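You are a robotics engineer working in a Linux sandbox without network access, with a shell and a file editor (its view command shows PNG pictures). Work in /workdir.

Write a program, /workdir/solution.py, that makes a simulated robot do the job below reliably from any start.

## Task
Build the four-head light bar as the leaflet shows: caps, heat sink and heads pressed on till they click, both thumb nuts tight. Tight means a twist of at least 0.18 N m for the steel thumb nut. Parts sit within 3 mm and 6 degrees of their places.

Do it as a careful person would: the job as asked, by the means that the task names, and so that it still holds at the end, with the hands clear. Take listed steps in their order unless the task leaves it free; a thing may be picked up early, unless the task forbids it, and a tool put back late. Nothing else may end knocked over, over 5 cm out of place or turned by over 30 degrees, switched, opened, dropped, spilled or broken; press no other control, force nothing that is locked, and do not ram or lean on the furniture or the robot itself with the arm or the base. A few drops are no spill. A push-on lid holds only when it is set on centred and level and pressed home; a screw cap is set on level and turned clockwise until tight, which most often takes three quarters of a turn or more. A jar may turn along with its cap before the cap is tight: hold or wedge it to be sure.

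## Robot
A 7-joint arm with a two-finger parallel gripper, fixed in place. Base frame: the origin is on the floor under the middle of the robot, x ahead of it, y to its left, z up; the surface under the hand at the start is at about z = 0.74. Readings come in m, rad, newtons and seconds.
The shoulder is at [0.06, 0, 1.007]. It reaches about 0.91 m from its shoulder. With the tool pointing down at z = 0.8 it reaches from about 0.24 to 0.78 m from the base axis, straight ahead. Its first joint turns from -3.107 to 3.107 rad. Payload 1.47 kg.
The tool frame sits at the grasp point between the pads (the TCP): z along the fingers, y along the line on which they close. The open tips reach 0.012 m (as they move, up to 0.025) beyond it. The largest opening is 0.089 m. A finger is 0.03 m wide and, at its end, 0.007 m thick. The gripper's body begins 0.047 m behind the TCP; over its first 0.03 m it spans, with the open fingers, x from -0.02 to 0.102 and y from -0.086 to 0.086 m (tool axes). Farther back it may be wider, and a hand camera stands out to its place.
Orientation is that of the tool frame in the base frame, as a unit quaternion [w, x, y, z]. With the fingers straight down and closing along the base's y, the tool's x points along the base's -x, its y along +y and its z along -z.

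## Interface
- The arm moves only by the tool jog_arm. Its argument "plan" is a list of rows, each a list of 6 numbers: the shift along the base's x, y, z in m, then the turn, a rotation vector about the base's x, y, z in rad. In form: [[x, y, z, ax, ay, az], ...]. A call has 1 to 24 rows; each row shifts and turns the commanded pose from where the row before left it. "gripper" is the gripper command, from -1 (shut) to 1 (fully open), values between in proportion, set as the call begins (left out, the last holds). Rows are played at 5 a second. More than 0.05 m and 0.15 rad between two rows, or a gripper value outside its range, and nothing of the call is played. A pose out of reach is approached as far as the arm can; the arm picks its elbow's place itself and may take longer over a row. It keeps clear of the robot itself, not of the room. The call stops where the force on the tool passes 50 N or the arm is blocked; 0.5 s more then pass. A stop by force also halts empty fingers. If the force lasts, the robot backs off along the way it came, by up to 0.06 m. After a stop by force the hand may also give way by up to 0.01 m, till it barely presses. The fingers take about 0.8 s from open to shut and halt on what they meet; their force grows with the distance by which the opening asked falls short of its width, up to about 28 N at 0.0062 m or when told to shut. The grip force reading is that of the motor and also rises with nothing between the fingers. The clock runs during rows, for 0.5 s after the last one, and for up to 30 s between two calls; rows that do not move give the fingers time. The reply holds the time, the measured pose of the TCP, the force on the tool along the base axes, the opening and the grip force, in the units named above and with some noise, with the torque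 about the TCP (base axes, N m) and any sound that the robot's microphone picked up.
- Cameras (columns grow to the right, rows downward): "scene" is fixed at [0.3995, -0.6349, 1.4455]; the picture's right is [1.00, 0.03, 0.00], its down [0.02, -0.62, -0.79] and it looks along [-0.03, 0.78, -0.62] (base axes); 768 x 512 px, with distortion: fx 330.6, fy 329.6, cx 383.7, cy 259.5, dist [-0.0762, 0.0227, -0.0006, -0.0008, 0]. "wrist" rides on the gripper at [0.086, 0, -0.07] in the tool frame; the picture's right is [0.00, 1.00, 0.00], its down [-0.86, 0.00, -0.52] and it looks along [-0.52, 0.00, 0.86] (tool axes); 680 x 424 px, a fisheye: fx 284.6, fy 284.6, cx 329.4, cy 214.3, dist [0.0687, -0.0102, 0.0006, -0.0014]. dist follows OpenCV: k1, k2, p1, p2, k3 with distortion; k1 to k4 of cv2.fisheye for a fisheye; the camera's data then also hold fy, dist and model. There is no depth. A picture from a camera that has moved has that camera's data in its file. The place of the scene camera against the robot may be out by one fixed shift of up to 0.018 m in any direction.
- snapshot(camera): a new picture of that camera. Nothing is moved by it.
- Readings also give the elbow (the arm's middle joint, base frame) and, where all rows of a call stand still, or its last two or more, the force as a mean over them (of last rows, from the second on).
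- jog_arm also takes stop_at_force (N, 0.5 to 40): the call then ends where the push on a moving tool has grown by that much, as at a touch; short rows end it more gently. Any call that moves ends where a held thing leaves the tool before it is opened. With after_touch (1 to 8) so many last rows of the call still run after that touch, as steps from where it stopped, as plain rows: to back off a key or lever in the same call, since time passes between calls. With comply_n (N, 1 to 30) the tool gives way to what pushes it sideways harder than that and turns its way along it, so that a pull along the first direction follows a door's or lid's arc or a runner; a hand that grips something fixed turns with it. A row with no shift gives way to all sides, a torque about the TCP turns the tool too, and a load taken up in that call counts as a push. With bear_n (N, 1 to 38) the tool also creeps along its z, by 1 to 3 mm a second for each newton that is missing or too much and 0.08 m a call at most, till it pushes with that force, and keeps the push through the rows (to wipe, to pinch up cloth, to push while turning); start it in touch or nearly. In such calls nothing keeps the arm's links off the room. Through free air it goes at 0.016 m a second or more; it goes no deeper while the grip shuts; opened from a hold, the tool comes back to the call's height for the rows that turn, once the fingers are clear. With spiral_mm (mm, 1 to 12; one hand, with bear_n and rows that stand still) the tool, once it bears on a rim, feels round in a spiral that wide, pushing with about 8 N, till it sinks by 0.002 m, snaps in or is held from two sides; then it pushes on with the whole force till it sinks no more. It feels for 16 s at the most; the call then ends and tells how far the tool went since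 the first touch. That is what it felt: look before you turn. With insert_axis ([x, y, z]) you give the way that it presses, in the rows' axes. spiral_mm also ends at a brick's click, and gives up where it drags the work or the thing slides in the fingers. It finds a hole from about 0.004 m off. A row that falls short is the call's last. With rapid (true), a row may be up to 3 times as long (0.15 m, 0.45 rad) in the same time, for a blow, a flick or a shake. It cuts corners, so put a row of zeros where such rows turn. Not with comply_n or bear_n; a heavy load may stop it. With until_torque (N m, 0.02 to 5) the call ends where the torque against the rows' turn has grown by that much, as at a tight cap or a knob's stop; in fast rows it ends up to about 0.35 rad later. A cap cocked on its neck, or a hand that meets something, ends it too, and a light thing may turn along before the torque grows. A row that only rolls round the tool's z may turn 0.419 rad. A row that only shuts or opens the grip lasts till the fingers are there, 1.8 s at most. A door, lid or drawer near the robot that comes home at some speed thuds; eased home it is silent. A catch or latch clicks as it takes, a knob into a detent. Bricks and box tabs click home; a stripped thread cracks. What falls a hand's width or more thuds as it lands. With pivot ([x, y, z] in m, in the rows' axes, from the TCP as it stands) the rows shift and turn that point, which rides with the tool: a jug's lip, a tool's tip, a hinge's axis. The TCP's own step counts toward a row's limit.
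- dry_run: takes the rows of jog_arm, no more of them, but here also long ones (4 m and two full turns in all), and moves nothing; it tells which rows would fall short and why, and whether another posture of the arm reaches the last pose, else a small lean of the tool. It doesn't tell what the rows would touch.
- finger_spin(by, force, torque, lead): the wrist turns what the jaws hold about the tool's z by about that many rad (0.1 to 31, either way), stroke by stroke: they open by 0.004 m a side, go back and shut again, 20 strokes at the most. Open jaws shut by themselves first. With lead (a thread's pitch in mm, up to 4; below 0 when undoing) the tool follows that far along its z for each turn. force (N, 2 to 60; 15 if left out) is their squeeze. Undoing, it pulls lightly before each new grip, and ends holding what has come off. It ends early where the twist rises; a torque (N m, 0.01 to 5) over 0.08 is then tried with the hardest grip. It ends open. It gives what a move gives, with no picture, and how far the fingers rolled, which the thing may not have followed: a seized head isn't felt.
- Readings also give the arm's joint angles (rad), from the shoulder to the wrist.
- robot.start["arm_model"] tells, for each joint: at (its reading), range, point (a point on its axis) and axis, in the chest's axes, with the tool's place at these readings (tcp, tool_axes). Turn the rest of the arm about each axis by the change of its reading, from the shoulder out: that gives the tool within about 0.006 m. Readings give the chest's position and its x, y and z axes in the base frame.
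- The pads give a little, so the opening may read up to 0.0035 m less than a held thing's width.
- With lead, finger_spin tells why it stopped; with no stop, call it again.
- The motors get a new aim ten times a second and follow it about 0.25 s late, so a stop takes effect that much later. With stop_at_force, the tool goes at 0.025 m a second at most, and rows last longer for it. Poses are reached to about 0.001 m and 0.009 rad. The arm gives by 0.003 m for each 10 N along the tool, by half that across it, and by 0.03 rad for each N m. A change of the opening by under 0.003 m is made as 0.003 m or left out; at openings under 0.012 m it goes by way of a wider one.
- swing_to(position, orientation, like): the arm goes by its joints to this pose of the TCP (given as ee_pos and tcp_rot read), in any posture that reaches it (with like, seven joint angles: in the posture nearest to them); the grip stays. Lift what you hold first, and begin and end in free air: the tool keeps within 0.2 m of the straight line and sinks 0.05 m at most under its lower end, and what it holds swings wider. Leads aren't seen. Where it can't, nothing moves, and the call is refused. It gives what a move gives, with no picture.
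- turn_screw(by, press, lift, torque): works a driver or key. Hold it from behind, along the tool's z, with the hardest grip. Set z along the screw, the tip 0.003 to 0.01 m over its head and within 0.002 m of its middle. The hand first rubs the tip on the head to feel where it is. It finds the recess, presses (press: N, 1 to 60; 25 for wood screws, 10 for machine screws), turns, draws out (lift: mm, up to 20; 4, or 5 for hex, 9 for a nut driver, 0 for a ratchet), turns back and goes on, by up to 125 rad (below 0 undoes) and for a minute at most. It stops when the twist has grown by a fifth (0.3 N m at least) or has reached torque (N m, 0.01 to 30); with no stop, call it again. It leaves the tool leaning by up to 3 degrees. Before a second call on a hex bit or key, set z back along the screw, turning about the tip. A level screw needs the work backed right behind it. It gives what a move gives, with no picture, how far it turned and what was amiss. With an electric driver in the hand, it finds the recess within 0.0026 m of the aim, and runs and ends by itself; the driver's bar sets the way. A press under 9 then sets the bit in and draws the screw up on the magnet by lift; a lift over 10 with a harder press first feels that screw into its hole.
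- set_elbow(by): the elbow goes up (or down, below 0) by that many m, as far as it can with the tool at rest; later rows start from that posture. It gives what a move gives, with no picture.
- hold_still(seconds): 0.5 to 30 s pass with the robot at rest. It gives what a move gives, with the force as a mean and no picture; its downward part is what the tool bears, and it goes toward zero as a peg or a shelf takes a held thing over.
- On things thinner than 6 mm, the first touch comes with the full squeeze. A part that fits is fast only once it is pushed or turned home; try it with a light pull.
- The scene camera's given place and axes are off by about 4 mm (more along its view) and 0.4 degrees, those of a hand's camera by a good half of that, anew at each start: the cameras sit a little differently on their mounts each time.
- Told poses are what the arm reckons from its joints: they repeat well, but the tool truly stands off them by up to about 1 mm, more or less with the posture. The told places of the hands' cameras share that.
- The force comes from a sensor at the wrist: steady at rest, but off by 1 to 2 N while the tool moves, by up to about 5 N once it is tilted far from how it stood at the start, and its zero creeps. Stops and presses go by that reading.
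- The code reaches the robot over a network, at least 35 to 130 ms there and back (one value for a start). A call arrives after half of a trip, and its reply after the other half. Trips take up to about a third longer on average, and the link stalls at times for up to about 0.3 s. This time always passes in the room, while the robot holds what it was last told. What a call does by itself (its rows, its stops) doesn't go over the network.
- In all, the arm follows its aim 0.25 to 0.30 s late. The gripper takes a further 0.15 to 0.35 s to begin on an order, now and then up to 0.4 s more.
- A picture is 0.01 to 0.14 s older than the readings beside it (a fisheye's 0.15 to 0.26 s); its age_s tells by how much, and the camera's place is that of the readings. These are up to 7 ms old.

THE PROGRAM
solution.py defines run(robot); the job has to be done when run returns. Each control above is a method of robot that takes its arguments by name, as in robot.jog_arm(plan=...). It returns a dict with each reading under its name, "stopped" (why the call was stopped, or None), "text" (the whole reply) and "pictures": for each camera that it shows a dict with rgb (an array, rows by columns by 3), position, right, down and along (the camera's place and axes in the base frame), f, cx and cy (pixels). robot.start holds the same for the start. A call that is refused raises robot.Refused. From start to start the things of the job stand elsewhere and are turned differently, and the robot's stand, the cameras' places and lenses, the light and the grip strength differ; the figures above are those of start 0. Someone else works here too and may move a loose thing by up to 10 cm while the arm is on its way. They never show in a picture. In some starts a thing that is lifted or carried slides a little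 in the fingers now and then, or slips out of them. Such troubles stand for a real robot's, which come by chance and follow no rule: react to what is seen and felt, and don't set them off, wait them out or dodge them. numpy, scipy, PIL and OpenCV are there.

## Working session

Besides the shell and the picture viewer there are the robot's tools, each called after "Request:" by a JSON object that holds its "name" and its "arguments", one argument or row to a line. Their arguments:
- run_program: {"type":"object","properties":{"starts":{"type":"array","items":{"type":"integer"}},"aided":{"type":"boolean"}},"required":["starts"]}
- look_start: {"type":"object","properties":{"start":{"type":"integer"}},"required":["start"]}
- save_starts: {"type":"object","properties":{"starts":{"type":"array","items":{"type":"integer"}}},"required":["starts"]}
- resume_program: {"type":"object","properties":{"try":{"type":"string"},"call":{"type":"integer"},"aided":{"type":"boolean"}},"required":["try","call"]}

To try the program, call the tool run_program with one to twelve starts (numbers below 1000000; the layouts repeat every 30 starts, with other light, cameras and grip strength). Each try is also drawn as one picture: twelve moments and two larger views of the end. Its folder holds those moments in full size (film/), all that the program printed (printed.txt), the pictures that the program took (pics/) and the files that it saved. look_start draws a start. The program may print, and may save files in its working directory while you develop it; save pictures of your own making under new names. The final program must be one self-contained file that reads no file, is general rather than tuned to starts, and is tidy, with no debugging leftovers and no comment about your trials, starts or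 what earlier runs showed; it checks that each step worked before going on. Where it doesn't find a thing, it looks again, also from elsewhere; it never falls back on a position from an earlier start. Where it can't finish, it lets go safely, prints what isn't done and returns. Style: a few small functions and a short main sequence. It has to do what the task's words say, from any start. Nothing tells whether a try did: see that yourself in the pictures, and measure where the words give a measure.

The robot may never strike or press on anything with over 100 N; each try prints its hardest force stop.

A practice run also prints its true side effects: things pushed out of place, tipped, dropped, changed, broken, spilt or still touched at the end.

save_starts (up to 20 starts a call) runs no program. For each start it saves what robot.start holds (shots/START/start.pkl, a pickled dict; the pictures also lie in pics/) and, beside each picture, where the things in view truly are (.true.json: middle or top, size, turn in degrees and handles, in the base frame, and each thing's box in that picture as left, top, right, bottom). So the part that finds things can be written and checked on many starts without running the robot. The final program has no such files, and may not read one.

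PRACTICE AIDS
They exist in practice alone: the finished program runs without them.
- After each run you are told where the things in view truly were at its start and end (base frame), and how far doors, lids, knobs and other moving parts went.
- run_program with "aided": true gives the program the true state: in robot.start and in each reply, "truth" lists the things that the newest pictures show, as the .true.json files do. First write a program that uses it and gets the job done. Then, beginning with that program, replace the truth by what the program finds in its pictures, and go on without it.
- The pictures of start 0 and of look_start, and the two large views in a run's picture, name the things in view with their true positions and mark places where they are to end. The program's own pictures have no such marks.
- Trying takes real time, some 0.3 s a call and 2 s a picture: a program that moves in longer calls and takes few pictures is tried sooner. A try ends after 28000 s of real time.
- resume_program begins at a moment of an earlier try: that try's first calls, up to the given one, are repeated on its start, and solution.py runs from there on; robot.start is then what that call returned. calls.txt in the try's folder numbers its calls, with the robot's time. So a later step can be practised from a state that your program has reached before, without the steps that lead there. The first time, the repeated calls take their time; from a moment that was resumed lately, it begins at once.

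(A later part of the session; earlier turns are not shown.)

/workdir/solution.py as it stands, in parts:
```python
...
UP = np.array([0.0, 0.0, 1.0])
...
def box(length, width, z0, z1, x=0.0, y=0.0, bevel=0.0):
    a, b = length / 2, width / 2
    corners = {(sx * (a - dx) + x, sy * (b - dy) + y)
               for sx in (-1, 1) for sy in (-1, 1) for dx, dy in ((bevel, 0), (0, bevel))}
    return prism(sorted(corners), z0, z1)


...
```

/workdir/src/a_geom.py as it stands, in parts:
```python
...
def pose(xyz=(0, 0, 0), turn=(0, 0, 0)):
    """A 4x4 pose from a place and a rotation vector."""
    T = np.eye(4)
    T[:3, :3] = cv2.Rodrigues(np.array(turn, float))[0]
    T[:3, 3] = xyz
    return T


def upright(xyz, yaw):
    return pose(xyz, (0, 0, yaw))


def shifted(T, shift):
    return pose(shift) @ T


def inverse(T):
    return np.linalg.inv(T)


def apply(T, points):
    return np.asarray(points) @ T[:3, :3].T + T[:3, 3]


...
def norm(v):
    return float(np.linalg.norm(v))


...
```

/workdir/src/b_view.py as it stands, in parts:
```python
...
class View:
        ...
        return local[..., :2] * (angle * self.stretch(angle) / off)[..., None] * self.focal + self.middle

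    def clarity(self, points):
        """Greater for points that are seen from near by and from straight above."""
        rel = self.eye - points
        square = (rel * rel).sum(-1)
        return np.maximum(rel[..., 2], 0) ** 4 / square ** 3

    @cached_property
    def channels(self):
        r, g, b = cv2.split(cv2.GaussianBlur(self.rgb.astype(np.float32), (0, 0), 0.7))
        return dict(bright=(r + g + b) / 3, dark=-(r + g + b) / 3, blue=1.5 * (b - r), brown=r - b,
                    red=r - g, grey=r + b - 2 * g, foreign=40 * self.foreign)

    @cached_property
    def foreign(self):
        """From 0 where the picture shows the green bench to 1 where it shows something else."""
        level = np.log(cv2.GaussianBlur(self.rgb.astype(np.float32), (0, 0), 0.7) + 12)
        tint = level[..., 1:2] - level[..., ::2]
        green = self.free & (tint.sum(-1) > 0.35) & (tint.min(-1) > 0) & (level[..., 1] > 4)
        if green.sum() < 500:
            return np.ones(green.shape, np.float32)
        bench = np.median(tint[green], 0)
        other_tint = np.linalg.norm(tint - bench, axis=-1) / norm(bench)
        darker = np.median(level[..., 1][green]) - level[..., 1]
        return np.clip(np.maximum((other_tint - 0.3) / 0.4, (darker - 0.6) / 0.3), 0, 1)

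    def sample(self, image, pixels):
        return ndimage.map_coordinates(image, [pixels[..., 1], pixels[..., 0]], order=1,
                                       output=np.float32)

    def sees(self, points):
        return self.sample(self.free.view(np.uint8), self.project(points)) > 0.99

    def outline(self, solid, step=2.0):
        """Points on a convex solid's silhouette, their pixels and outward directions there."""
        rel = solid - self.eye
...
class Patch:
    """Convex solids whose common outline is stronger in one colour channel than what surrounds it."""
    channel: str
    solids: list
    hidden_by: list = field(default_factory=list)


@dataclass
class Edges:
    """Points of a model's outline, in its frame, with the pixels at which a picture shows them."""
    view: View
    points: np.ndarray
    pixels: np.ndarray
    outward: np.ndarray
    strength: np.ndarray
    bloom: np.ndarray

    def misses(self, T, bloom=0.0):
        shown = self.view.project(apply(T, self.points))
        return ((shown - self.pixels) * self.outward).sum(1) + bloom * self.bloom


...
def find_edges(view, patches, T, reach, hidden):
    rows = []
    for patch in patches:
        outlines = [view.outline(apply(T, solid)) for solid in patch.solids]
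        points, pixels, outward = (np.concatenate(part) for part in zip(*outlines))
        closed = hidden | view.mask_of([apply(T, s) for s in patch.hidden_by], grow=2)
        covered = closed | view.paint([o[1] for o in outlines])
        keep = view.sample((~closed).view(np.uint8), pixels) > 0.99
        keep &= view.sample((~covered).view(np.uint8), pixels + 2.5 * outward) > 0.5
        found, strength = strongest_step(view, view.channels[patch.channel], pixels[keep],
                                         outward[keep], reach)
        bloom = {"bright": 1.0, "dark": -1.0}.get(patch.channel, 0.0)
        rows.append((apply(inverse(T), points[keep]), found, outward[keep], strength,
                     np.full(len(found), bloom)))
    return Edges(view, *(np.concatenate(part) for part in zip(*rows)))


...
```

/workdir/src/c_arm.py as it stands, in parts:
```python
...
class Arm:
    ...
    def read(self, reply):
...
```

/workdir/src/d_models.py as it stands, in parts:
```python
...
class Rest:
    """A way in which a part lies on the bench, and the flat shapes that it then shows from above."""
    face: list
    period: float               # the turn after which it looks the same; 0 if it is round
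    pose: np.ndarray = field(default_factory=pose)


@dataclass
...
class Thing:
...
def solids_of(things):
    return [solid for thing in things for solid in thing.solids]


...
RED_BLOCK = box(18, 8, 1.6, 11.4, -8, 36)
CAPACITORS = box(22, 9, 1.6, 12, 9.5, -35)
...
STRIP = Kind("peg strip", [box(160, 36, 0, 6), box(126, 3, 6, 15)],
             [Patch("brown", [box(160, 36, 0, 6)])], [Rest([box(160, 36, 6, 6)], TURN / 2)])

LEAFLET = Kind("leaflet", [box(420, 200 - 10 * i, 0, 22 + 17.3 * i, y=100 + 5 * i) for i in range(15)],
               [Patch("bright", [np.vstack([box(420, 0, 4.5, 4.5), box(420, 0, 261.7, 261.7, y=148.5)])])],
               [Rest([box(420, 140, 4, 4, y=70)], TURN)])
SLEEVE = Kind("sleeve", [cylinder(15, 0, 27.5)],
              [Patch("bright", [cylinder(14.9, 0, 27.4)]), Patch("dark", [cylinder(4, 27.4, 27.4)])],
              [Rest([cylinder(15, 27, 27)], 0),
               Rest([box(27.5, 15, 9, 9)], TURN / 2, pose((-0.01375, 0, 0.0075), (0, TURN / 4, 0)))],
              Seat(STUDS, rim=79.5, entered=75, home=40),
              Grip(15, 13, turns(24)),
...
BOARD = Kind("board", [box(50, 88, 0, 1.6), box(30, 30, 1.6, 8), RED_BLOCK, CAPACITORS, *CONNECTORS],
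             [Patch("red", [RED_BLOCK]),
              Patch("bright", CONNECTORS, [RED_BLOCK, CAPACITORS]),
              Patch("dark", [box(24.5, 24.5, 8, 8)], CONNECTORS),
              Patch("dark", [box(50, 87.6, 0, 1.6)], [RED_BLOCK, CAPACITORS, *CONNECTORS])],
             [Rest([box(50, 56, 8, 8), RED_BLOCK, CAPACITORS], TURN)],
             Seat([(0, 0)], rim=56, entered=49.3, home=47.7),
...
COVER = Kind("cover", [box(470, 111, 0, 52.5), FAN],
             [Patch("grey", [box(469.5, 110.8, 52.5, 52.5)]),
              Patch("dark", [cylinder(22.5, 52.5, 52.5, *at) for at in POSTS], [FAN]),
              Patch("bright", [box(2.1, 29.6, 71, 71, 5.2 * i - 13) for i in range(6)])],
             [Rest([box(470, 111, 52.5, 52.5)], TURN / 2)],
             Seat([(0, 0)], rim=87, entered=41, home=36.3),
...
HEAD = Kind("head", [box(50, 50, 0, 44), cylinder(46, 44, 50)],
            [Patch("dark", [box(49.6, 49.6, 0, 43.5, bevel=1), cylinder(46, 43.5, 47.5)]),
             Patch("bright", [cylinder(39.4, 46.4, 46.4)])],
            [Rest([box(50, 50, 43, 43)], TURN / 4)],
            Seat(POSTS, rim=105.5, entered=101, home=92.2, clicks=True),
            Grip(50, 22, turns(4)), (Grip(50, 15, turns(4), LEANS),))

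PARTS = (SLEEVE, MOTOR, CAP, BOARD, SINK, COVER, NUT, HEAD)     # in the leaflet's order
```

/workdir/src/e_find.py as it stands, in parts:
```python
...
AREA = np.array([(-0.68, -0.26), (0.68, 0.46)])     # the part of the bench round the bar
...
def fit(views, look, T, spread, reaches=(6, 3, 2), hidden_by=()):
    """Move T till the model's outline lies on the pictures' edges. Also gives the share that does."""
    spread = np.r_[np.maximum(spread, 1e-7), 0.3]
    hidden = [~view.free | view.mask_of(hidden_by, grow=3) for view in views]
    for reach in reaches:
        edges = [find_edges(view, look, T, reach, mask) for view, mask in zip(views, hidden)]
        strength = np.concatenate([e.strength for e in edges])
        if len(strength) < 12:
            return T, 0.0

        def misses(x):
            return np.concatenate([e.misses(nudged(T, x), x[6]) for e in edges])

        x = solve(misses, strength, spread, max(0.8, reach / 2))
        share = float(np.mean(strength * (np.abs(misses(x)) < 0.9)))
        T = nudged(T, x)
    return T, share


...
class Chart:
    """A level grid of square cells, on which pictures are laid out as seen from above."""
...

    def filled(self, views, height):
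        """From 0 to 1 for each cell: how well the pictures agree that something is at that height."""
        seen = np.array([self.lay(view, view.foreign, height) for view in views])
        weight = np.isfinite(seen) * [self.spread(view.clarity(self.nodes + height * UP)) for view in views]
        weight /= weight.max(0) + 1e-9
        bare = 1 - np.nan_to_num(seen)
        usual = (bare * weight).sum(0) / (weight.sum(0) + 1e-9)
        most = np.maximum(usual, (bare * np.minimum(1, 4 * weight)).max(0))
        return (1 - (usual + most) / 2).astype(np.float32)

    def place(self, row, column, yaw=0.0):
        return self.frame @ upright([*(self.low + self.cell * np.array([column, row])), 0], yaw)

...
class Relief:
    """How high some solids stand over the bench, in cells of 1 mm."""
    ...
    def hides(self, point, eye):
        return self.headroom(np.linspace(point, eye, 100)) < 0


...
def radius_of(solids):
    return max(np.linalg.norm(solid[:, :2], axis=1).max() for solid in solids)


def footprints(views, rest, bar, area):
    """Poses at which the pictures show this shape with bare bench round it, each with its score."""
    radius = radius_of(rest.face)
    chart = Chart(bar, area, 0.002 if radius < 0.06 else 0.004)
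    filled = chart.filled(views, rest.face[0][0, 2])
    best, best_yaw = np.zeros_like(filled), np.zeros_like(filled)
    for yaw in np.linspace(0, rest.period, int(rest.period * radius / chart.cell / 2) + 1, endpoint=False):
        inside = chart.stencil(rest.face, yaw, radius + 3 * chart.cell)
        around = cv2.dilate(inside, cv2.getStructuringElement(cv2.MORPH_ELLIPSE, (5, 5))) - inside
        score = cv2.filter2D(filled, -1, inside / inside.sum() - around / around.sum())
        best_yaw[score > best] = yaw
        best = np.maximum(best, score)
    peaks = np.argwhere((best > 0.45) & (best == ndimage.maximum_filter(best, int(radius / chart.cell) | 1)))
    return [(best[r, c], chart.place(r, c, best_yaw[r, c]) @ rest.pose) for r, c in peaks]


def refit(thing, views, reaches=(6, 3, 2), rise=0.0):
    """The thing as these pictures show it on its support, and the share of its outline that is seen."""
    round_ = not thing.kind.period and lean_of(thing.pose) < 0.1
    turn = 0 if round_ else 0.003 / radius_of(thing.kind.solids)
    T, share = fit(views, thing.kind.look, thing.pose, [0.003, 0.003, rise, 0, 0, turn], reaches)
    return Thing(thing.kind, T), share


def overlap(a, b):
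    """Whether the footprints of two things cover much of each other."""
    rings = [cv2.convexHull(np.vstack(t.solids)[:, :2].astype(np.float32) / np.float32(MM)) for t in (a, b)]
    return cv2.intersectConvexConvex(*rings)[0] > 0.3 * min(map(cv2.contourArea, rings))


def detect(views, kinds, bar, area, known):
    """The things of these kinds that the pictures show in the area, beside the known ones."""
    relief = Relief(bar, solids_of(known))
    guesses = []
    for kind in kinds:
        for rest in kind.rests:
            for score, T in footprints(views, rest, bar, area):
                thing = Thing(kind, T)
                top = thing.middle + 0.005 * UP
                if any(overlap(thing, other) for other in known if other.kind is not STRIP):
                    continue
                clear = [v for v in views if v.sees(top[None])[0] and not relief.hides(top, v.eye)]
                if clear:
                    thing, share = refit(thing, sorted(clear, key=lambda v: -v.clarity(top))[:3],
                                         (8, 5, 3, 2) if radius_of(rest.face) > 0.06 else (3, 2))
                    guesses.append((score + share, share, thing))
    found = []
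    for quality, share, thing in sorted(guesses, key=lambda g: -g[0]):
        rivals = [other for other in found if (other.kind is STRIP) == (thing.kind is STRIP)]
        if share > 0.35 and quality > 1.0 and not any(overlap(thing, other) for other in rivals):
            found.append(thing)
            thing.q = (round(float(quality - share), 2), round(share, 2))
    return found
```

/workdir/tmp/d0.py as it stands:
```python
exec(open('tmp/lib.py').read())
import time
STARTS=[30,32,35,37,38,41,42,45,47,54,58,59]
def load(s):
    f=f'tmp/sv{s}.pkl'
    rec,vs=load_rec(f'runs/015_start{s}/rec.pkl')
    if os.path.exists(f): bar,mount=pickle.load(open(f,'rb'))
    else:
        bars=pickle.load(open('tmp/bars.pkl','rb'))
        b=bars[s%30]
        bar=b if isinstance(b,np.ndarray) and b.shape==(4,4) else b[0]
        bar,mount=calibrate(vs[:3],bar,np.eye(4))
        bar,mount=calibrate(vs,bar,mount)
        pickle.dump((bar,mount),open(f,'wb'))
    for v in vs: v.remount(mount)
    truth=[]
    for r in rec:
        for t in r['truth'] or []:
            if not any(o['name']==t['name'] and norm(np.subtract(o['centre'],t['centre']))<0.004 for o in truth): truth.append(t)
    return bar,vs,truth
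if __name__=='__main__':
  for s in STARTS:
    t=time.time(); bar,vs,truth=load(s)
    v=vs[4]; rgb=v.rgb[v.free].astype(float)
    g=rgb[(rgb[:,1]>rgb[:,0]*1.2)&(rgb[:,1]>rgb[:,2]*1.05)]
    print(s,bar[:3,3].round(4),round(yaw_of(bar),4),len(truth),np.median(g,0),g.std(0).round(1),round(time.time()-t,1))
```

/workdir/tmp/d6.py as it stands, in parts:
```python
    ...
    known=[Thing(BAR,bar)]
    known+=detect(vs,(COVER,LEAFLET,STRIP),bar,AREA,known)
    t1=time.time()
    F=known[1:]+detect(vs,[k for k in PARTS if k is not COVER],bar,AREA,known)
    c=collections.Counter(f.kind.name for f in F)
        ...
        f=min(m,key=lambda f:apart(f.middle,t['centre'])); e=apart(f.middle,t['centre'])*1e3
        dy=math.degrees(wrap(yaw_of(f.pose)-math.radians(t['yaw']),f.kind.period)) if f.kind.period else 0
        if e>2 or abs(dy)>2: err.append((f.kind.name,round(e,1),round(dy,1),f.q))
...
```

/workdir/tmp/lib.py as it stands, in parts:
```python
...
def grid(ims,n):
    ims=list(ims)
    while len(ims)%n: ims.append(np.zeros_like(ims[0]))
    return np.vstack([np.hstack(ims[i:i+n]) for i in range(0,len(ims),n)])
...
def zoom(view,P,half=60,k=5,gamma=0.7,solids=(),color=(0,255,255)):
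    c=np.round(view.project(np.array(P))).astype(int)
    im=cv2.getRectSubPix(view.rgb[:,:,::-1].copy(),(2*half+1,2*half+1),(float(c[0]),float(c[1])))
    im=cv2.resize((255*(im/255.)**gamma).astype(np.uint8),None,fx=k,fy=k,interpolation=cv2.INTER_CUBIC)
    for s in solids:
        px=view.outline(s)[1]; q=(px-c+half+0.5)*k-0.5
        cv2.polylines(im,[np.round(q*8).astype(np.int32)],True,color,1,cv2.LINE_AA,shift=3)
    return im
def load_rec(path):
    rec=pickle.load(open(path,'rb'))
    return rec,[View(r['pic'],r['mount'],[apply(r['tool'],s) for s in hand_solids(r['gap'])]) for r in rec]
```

```bash
cd /workdir && python3 - <<'E'
s=open('src/b_view.py').read()
a=s.index("    @cached_property\n    def channels"); b=s.index("    def sample(")
s=s[:a]+'''    @cached_property
    def channels(self):
        r, g, b = cv2.split(cv2.GaussianBlur(self.rgb.astype(np.float32), (0, 0), 0.7))
        return dict(bright=(r + g + b) / 3, dark=-(r + g + b) / 3, blue=1.5 * (b - r), brown=r - b,
                    red=r - g, grey=r + b - 2 * g)

    @cached_property
    def stuff(self):
        """Images from 0 to 1 of what is wood, and of what is neither wood nor the green bench."""
        level = np.log(cv2.GaussianBlur(self.rgb.astype(np.float32), (0, 0), 0.7) + 12)
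        tint = level[..., 1:2] - level[..., ::2]
        green = self.free & (tint.sum(-1) > 0.35) & (tint.min(-1) > 0) & (level[..., 1] > 4)
        if green.sum() < 500:
            return dict.fromkeys(("wood", "part"), np.full(green.shape, np.nan))
        bench = np.median(tint[green], 0)
        wood = np.clip(((tint - bench) @ (-1, 1) - 0.45) / 0.2, 0, 1)
        other_tint = (np.linalg.norm(tint - bench, axis=-1) / norm(bench) - 0.3) / 0.4
        darker = (np.median(level[..., 1][green]) - level[..., 1] - 0.6) / 0.3
        return dict(wood=wood, part=np.clip(np.maximum(other_tint, darker), 0, 1) * (1 - wood))

'''+s[b:]
open('src/b_view.py','w').write(s)
s=open('src/e_find.py').read()
s=s.replace("def filled(self, views, height):","def filled(self, views, stuff, height):").replace("view.foreign, height","view.stuff[stuff], height").replace("chart.filled(views, rest.face","chart.filled(views, rest.stuff, rest.face")
a=s.index("def detect(")
s=s[:a]+'''def supported(thing, known):
    """The thing lifted onto the strip if it stands within its outline."""
    for strip in (other for other in known if other.kind is STRIP):
        x, y, _ = apply(inverse(strip.pose), thing.middle)
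        if abs(x) < 0.08 and abs(y) < 0.018:
            return Thing(thing.kind, shifted(thing.pose, 0.006 * UP))
    return thing


def guesses(views, kind, bar, area, known):
    """Things of this kind that may be in the area, each with how well the pictures bear it out."""
    relief = Relief(bar, solids_of(known))
    for rest in kind.rests:
        big, middle = radius_of(rest.face) > 0.06, rest.face[0].mean(0)
        ways = [pose()] + [pose(middle, UP * math.pi) @ pose(-middle)] * (rest.period == TURN)
        for (score, T), way in itertools.product(footprints(views, rest, bar, area), ways):
            thing = supported(Thing(kind, T @ way @ rest.pose), known)
            top = apply(T, middle + 0.01 * UP)
            clear = [v for v in views if v.sees(top[None])[0] and not relief.hides(top, v.eye)]
            if clear and not any(overlap(thing, other) for other in known):
                best = sorted(clear, key=lambda v: -v.clarity(top))[:5 if big else 3]
                thing, share = refit(thing, best, (8, 5, 3, 2) if big else (3, 2))
                thing.q = (round(float(score), 2), round(share, 2))
                if share > 0.35 and score + share > 1.0:
                    yield score + share, thing


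def detect(views, bar, area, known, groups=((COVER, LEAFLET, STRIP), SMALL_PARTS)):
    """The things that the pictures show in the area, beside the known ones."""
    found = []
    for kinds in groups:
        ranked = [guess for kind in kinds for guess in guesses(views, kind, bar, area, known + found)]
        for _, thing in sorted(ranked, key=lambda guess: -guess[0]):
            if not any(overlap(thing, other) for other in found):
                found.append(thing)
    return found


'''
s=s.replace("chart.place(r, c, best_yaw[r, c]) @ rest.pose)","chart.place(r, c, best_yaw[r, c]))")
s=s.replace('''    """Whether the footprints of two things cover much of each other."""
''','''    """Whether the footprints of two things cover much of each other. Things may stand on the strip."""
    if (a.kind is STRIP) != (b.kind is STRIP):
        return False
''')
open('src/e_find.py','w').write(s)
s=open('src/d_models.py').read()
s=s.replace("    pose: np.ndarray = field(default_factory=pose)\n","    pose: np.ndarray = field(default_factory=pose)\n    stuff: str = \"part\"\n")
s=s.replace("[Rest([box(160, 36, 6, 6)], TURN / 2)])","[Rest([box(160, 36, 6, 6)], TURN / 2, stuff=\"wood\")])")
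s=s.replace("[Rest([box(50, 56, 8, 8), RED_BLOCK, CAPACITORS], TURN)]","[Rest([box(50, 56, 8, 8), CAPACITORS], TURN)]")
s=s.replace("in the leaflet's order\n","in the leaflet's order\nSMALL_PARTS = [kind for kind in PARTS if kind is not COVER]\n")
open('src/d_models.py','w').write(s)
s=open('tmp/d6.py').read()
s=s.replace("    known+=detect(vs,(COVER,LEAFLET,STRIP),bar,AREA,known)\n","").replace("known[1:]+detect(vs,[k for k in PARTS if k is not COVER],bar,AREA,known)","detect(vs,bar,AREA,known)").replace("math.radians(t['yaw']),f","math.radians(t['yaw']+180),f")
open('tmp/d6.py','w').write(s)
E
python3 tmp/d6.py 12
cat > tmp/d5.py <<'E'
exec(open('tmp/d0.py').read().split("if __name__")[0])
ims=[]
for s,k in [(32,HEAD),(35,BOARD),(54,COVER),(37,STRIP)]:
    bar,vs,truth=load(s)
    t=[t for t in truth if (k.name if k is not STRIP else 'sleeve') in t['name'] and (k is not STRIP or t['foot_top_z'][0]>0.743)][0]; mid=np.array(t['centre'])
    if k is STRIP: k=SLEEVE
    T=upright((*mid[:2],t['foot_top_z'][0]),math.radians(t['yaw']+180))
    v3=sorted([v for v in vs if v.sees(mid[None])[0]],key=lambda v:-v.clarity(mid))[:4]
    row=[zoom(v,mid,80,2,solids=[apply(T,x) for x in k.solids])[:320,:320] for v in v3]
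    ch=Chart(upright((*T[:2,3],bar[2,3]),0),((-0.08,-0.08),(0.08,0.08)),0.002)
    row.append(cv2.cvtColor(cv2.resize((ch.filled(vs,'part',k.rests[0].face[0][0,2])*255).astype(np.uint8)[::-1],(320,320),interpolation=cv2.INTER_NEAREST),cv2.COLOR_GRAY2BGR))
    while len(row)<5: row.insert(0,np.zeros_like(row[0]))
    ims+=row
cv2.imwrite('tmp/l.png',grid(ims,5))
E
python3 tmp/d5.py
```

```text
30 0.0 9.2 {'board': 0} []
32 0.0 9.1 {'head': 3} [('board', 0.5, -179.9, (0.65, 0.77)), ('head', 145.8, 44.0, (0.84, 0.85))]
35 0.0 8.3 {} [('board', 1.1, -179.6, (0.58, 0.69))]
37 0.0 8.7 {} [('board', 1.1, -179.9, (0.68, 0.7))]
38 0.0 9.3 {} [('board', 1.6, -179.6, (0.58, 0.7))]
41 0.0 8.7 {} [('board', 0.5, 180.0, (0.65, 0.79))]
42 0.0 8.3 {} [('board', 1.1, -179.8, (0.61, 0.71))]
45 0.0 8.6 {} [('sleeve', 2.1, 0, (0.68, 0.98)), ('motor', 2.3, 0.5, (0.78, 0.99)), ('motor', 2.5, 0.1, (0.85, 0.98)), ('board', 2.3, -179.6, (0.62, 0.77)), ('thumb nut', 2.5, 0, (0.79, 0.98)), ('head', 2.1, 0.2, (0.82, 0.87))]
47 0.0 9.8 {} [('board', 0.5, -179.4, (0.57, 0.66))]
54 0.0 9.5 {} [('board', 1.4, -179.7, (0.59, 0.87))]
58 0.0 9.6 {} [('board', 0.3, 179.5, (0.65, 0.87))]
59 0.0 10.4 {} [('board', 1.0, -179.5, (0.6, 0.77))]
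leaflet [(0.55, 0.82), (0.53, 0.87), (0.54, 0.88), (0.52, 0.9), (0.52, 0.96)]
cover [(0.72, 0.56), (0.68, 0.61), (0.78, 0.6), (0.74, 0.66), (0.84, 0.6)]
peg strip [(0.46, 0.66), (0.52, 0.68), (0.51, 0.73), (0.56, 0.69), (0.56, 0.69)]
thumb nut [(0.78, 0.75), (0.64, 0.96), (0.71, 0.9), (0.67, 0.98), (0.74, 0.93)]
motor [(0.73, 0.88), (0.68, 0.95), (0.78, 0.93), (0.78, 0.96), (0.75, 0.99)]
sleeve [(0.47, 0.63), (0.47, 0.82), (0.68, 0.65), (0.7, 0.67), (0.75, 0.69)]
cap [(0.63, 0.49), (0.57, 0.67), (0.63, 0.62), (0.65, 0.6), (0.65, 0.62)]
head [(0.57, 0.48), (0.59, 0.73), (0.66, 0.74), (0.59, 0.86), (0.66, 0.79)]
heat sink [(0.63, 0.49), (0.69, 0.71), (0.74, 0.71), (0.62, 0.85), (0.69, 0.89)]
board [(0.57, 0.66), (0.58, 0.69), (0.58, 0.7), (0.61, 0.71), (0.6, 0.77)]
```

View /workdir/tmp/l.png

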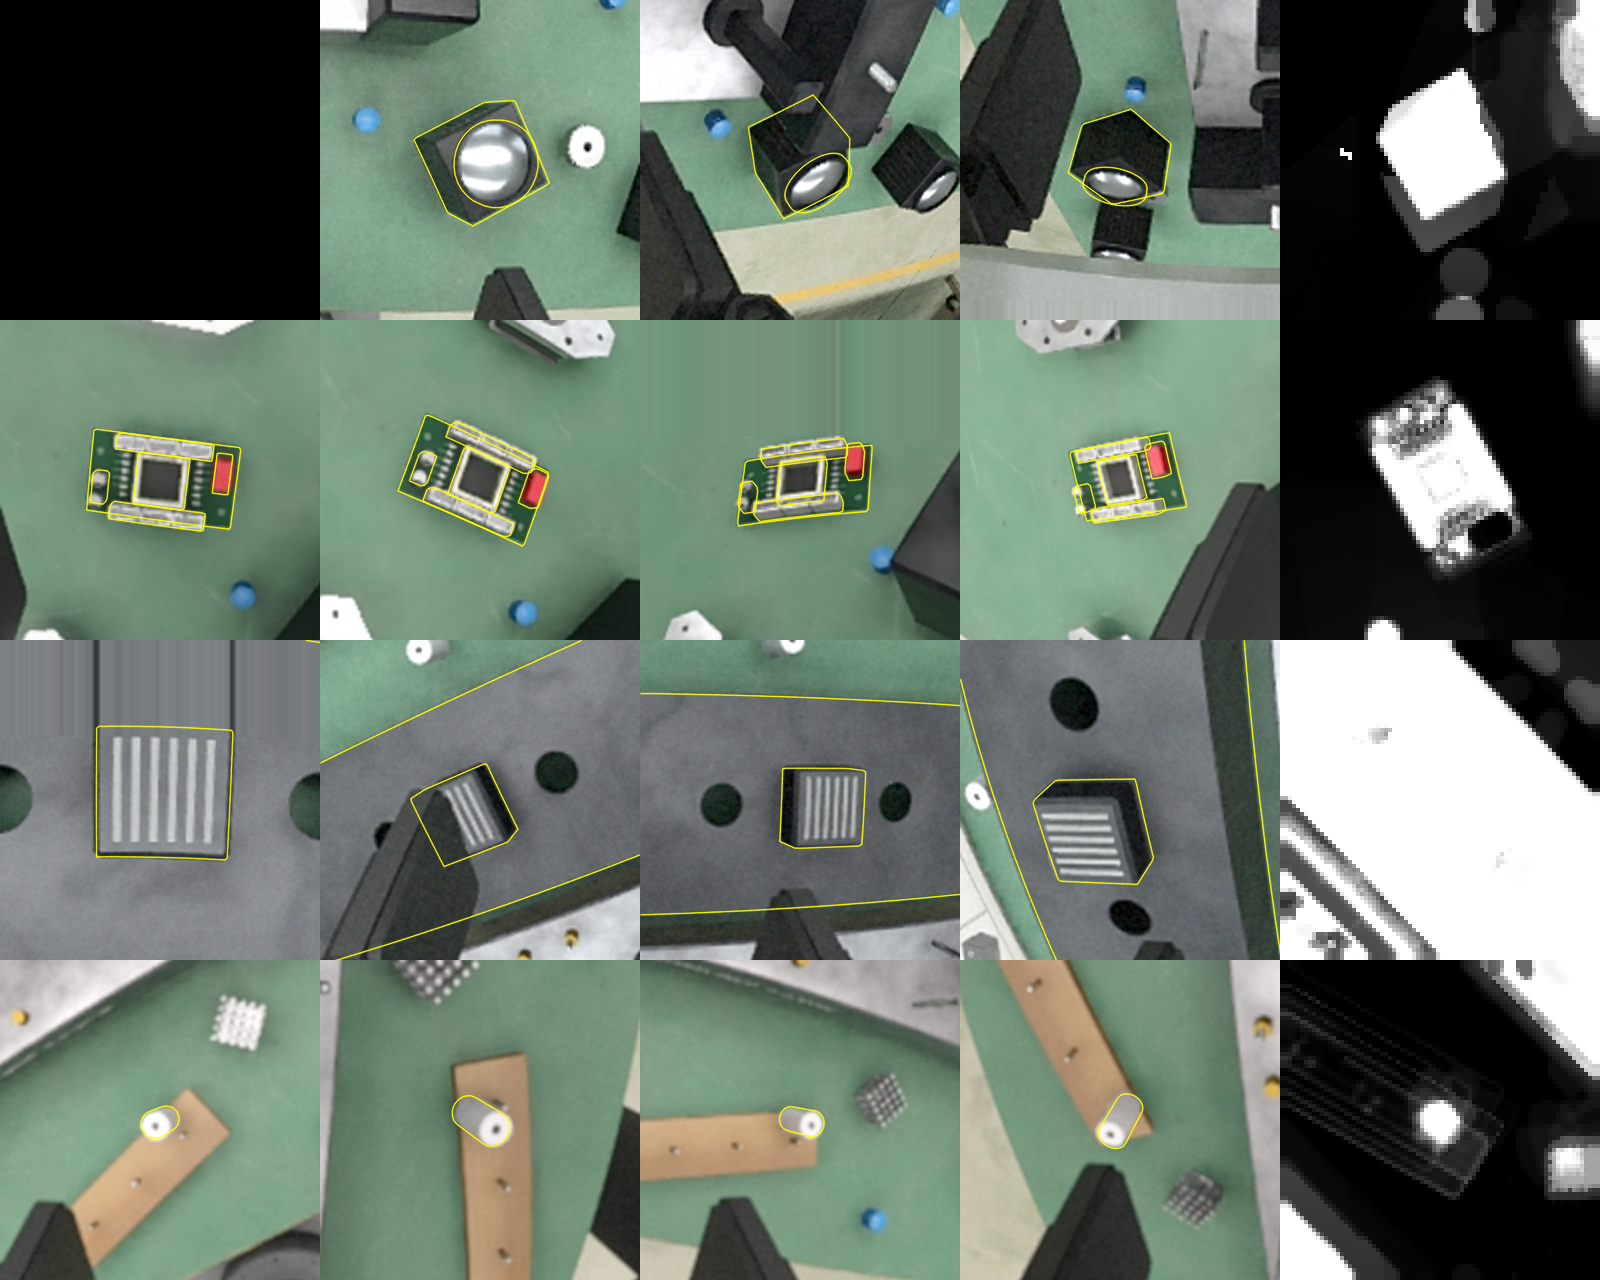

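```bash
cd /workdir && python3 - <<'E'
s=open('src/b_view.py').read()
s=s.replace("(-1, 1) - 0.45) / 0.2","(-1, 1) - 0.3) / 0.2")
s=s.replace("    hidden_by: list = field(default_factory=list)\n","    hidden_by: list = field(default_factory=list)\n    weight: float = 1.0\n")
s=s.replace("    strength: np.ndarray\n    bloom: np.ndarray\n","    strength: np.ndarray\n    weight: np.ndarray\n    bloom: np.ndarray\n")
s=s.replace('''outward[keep], strength,
                     np.full(len(found), bloom)))''','''outward[keep], strength,
                     np.full(len(found), patch.weight), np.full(len(found), bloom)))''')
open('src/b_view.py','w').write(s)
s=open('src/e_find.py').read()
s=s.replace("share = float(np.mean(strength * (np.abs(misses(x)) < 0.9)))","share = np.average(strength * (np.abs(misses(x)) < 0.9), weights=np.concatenate([e.weight for e in edges]))")
s=s.replace("best > 0.45","best > 0.35").replace("round(share, 2))","round(float(share), 2))")
open('src/e_find.py','w').write(s)
s=open('src/d_models.py').read()
s=s.replace('Patch("red", [RED_BLOCK])','Patch("red", [RED_BLOCK], weight=5)')
open('src/d_models.py','w').write(s)
s=open('tmp/d6.py').read().replace("+180","")
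open('tmp/d6.py','w').write(s)
E
python3 tmp/d6.py 12
cat > tmp/d7.py <<'E'
exec(open('tmp/d0.py').read().split("if __name__")[0])
bar,vs,truth=load(32)
for sc,T in footprints(vs,HEAD.rests[0],bar,AREA):
    th=Thing(HEAD,T); top=T[:3,3]+0.05*UP
    b=sorted([v for v in vs if v.sees(top[None])[0]],key=lambda v:-v.clarity(top))
    print(round(sc,2),T[:2,3].round(3),[round(refit(th,b[:n],(3,2))[1],2) for n in (1,2,3)],[round(refit(th,b[:n],(5,3,2))[1],2) for n in (1,2,3)],[round(v.clarity(top),1) for v in b[:4]])
E
python3 tmp/d7.py
```

```text
30 0.0 13.5 {} []
32 0.0 14.5 {'head': 3} [('head', 145.8, 44.0, (0.84, 0.85))]
35 0.0 12.8 {} []
37 0.0 12.1 {} []
38 0.0 12.0 {} []
41 0.0 12.3 {} []
42 0.0 12.7 {} []
45 0.0 13.1 {} [('sleeve', 2.1, 0, (0.68, 0.98)), ('motor', 2.3, 0.5, (0.78, 0.99)), ('motor', 2.5, 0.1, (0.85, 0.98)), ('board', 2.3, 0.4, (0.62, 0.74)), ('thumb nut', 2.5, 0, (0.79, 0.98)), ('head', 2.1, 0.2, (0.82, 0.87))]
47 0.0 11.4 {} []
54 0.0 10.7 {} []
58 0.0 11.4 {} []
59 0.0 11.6 {} []
peg strip [(0.61, 0.66), (0.75, 0.65), (0.72, 0.68), (0.87, 0.57), (0.78, 0.67)]
leaflet [(0.55, 0.82), (0.53, 0.87), (0.54, 0.88), (0.52, 0.9), (0.52, 0.96)]
cover [(0.72, 0.56), (0.68, 0.61), (0.78, 0.6), (0.74, 0.66), (0.84, 0.6)]
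thumb nut [(0.78, 0.75), (0.64, 0.96), (0.71, 0.9), (0.67, 0.98), (0.74, 0.93)]
motor [(0.73, 0.88), (0.68, 0.95), (0.78, 0.93), (0.78, 0.96), (0.75, 0.99)]
sleeve [(0.7, 0.63), (0.69, 0.65), (0.7, 0.67), (0.75, 0.69), (0.73, 0.71)]
cap [(0.63, 0.49), (0.57, 0.67), (0.63, 0.62), (0.65, 0.6), (0.65, 0.62)]
head [(0.57, 0.48), (0.59, 0.73), (0.66, 0.74), (0.59, 0.86), (0.66, 0.79)]
heat sink [(0.63, 0.49), (0.69, 0.71), (0.74, 0.71), (0.62, 0.85), (0.69, 0.89)]
board [(0.58, 0.66), (0.58, 0.69), (0.58, 0.73), (0.58, 0.74), (0.61, 0.72)]
0.37 [ 0.364 -0.527] [np.float64(0.04), np.float64(0.03), np.float64(0.03)] [np.float64(0.05), np.float64(0.04), np.float64(0.04)] [np.float64(1.9), np.float64(0.4)]
0.4 [0.38  0.831] [np.float64(0.01), np.float64(0.03), np.float64(0.03)] [np.float64(0.01), np.float64(0.04), np.float64(0.04)] [np.float64(1.9), np.float64(0.4)]
0.84 [ 0.39  -0.253] [np.float64(0.84), np.float64(0.89), np.float64(0.85)] [np.float64(0.84), np.float64(0.88), np.float64(0.85)] [np.float64(12.2), np.float64(1.8), np.float64(0.1)]
0.4 [0.404 0.487] [np.float64(0.08), np.float64(0.09), np.float64(0.12)] [np.float64(0.12), np.float64(0.11), np.float64(0.1)] [np.float64(9.7), np.float64(3.8), np.float64(0.7), np.float64(0.2)]
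0.56 [ 0.416 -0.101] [np.float64(0.32), np.float64(0.26), np.float64(0.26)] [np.float64(0.33), np.float64(0.26), np.float64(0.78)] [np.float64(7.9), np.float64(0.4), np.float64(0.2)]
0.42 [0.424 0.503] [np.float64(0.12), np.float64(0.1), np.float64(0.07)] [np.float64(0.13), np.float64(0.1), np.float64(0.08)] [np.float64(10.6), np.float64(3.2), np.float64(0.8), np.float64(0.2)]
0.39 [ 0.428 -0.527] [np.float64(0.03), np.float64(0.03), np.float64(0.03)] [np.float64(0.04), np.float64(0.04), np.float64(0.04)] [np.float64(2.0), np.float64(0.6)]
0.52 [0.466 0.831] [np.float64(0.07), np.float64(0.07), np.float64(0.07)] [np.float64(0.08), np.float64(0.08), np.float64(0.08)] [np.float64(0.7)]
0.49 [0.476 0.593] [np.float64(0.08), np.float64(0.11), np.float64(0.11)] [np.float64(0.12), np.float64(0.12), np.float64(0.12)] [np.float64(10.8), np.float64(0.6)]
0.43 [0.5   0.617] [np.float64(0.09), np.float64(0.09), np.float64(0.08)] [np.float64(0.13), np.float64(0.1), np.float64(0.08)] [np.float64(9.0), np.float64(4.2), np.float64(0.5)]
0.36 [ 0.508 -0.527] [np.float64(0.06), np.float64(0.06), np.float64(0.06)] [np.float64(0.08), np.float64(0.08), np.float64(0.08)] [np.float64(1.0)]
0.48 [0.53  0.831] [np.float64(0.0), np.float64(0.0), np.float64(0.0)] [np.float64(0.05), np.float64(0.05), np.float64(0.05)] [np.float64(1.0)]
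0.46 [0.578 0.831] [np.float64(0.0), np.float64(0.0), np.float64(0.0)] [np.float64(0.0), np.float64(0.0), np.float64(0.0)] [np.float64(1.2)]
0.37 [ 0.582 -0.527] [np.float64(0.02), np.float64(0.02), np.float64(0.02)] [np.float64(0.07), np.float64(0.07), np.float64(0.07)] [np.float64(1.5)]
0.36 [ 0.616 -0.527] [np.float64(0.01), np.float64(0.01), np.float64(0.01)] [np.float64(0.01), np.float64(0.01), np.float64(0.01)] [np.float64(1.8)]
0.48 [0.624 0.831] [np.float64(0.0), np.float64(0.0), np.float64(0.0)] [np.float64(0.0), np.float64(0.0), np.float64(0.0)] [np.float64(1.3)]
0.68 [ 0.626 -0.193] [np.float64(0.9), np.float64(0.88), np.float64(0.89)] [np.float64(0.89), np.float64(0.88), np.float64(0.89)] [np.float64(8.3), np.float64(3.1), np.float64(2.8), np.float64(1.6)]
0.41 [0.646 0.625] [np.float64(0.16), np.float64(0.13), np.float64(0.13)] [np.float64(0.21), np.float64(0.14), np.float64(0.12)] [np.float64(9.1), np.float64(2.6), np.float64(0.8)]
0.44 [0.668 0.463] [np.float64(0.04), np.float64(0.09), np.float64(0.07)] [np.float64(0.05), np.float64(0.09), np.float64(0.07)] [np.float64(10.4), np.float64(4.6), np.float64(1.7), np.float64(0.1)]
0.47 [0.682 0.831] [np.float64(0.03), np.float64(0.03), np.float64(0.03)] [np.float64(0.03), np.float64(0.03), np.float64(0.03)] [np.float64(1.3)]
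0.41 [0.69  0.043] [np.float64(0.03), np.float64(0.02), np.float64(0.08)] [np.float64(0.06), np.float64(0.04), np.float64(0.08)] [np.float64(11.9), np.float64(10.7), np.float64(6.2), np.float64(2.3)]
0.41 [0.73  0.461] [np.float64(0.22), np.float64(0.1), np.float64(0.1)] [np.float64(0.22), np.float64(0.19), np.float64(0.12)] [np.float64(9.0), np.float64(4.8), np.float64(0.9)]
0.7 [ 0.756 -0.127] [np.float64(0.95), np.float64(0.95), np.float64(0.94)] [np.float64(0.95), np.float64(0.95), np.float64(0.94)] [np.float64(6.1), np.float64(5.8), np.float64(0.6), np.float64(0.4)]
0.36 [ 0.776 -0.527] [np.float64(0.02), np.float64(0.02), np.float64(0.02)] [np.float64(0.02), np.float64(0.02), np.float64(0.02)] [np.float64(1.8)]
0.35 [ 0.798 -0.527] [np.float64(0.04), np.float64(0.04), np.float64(0.04)] [np.float64(0.04), np.float64(0.04), np.float64(0.04)] [np.float64(1.7)]
0.39 [0.958 0.395] [np.float64(0.13), np.float64(0.09), np.float64(0.09)] [np.float64(0.16), np.float64(0.11), np.float64(0.11)] [np.float64(1.0), np.float64(0.0)]Traceback (most recent call last):
  File "/workdir/tmp/d7.py", line 6, in <module>
    print(round(sc,2),T[:2,3].round(3),[round(refit(th,b[:n],(3,2))[1],2) for n in (1,2,3)],[round(refit(th,b[:n],(5,3,2))[1],2) for n in (1,2,3)],[round(v.clarity(top),1) for v in b[:4]])
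                                              ~~~~~^^^^^^^^^^^^^^^^
  File "/workdir/src/e_find.py", line 147, in refit
    T, share = fit(views, thing.kind.look, thing.pose, [0.003, 0.003, rise, 0, 0, turn], reaches)
               ~~~^^^^^^^^^^^^^^^^^^^^^^^^^^^^^^^^^^^^^^^^^^^^^^^^^^^^^^^^^^^^^^^^^^^^^^^^^^^^^^^
  File "/workdir/src/e_find.py", line 17, in fit
    strength = np.concatenate([e.strength for e in edges])
ValueError: need at least one array to concatenate
```

```bash
cd /workdir && cat > tmp/v2.py <<'E'
exec(open('tmp/lib.py').read())
import glob
ims=[]
for f in ['runs/013_start16/rec.pkl','runs/014_start16/rec.pkl']:
    rec,vs=load_rec(f); print([r['tag'] for r in rec])
    ims+=[(255*(v.rgb[:,90:590,::-1]/255.)**0.75).astype(np.uint8) for r,v in zip(rec,vs) if r['tag']=='over']
for f in ['runs/012_start16/rec.pkl','runs/011_start16/rec.pkl']:
    rec,vs=load_rec(f); print([r['tag'] for r in rec])
    L=[(255*(v.rgb[:,90:590,::-1]/255.)**0.75).astype(np.uint8) for r,v in zip(rec,vs) if r['tag']=='over']
    ims+=[L[0],L[-1]]
cv2.imwrite('tmp/l.png',grid(ims[:12],4))
E
python3 tmp/v2.py
```

```text
['hover', 'over', 'after', 'hover', 'over', 'after', 'hover', 'over', 'after']
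['hover', 'over', 'spin', 'spin', 'spin', 'spin', 'spin', 'after', 'hover', 'over', 'spin', 'spin', 'spin', 'spin', 'spin', 'after', 'hover', 'over', 'after', 'hover', 'over', 'after']
['hover', 'over', 'after', 'hover', 'over', 'after', 'hover', 'over', 'after', 'hover', 'over', 'after', 'hover', 'over', 'after', 'hover', 'over', 'after']
['bar', 'bar', 'bar', 'bar', 'hover', 'over', 'after', 'hover', 'over', 'after', 'hover', 'over', 'after', 'hover', 'over', 'after']
```

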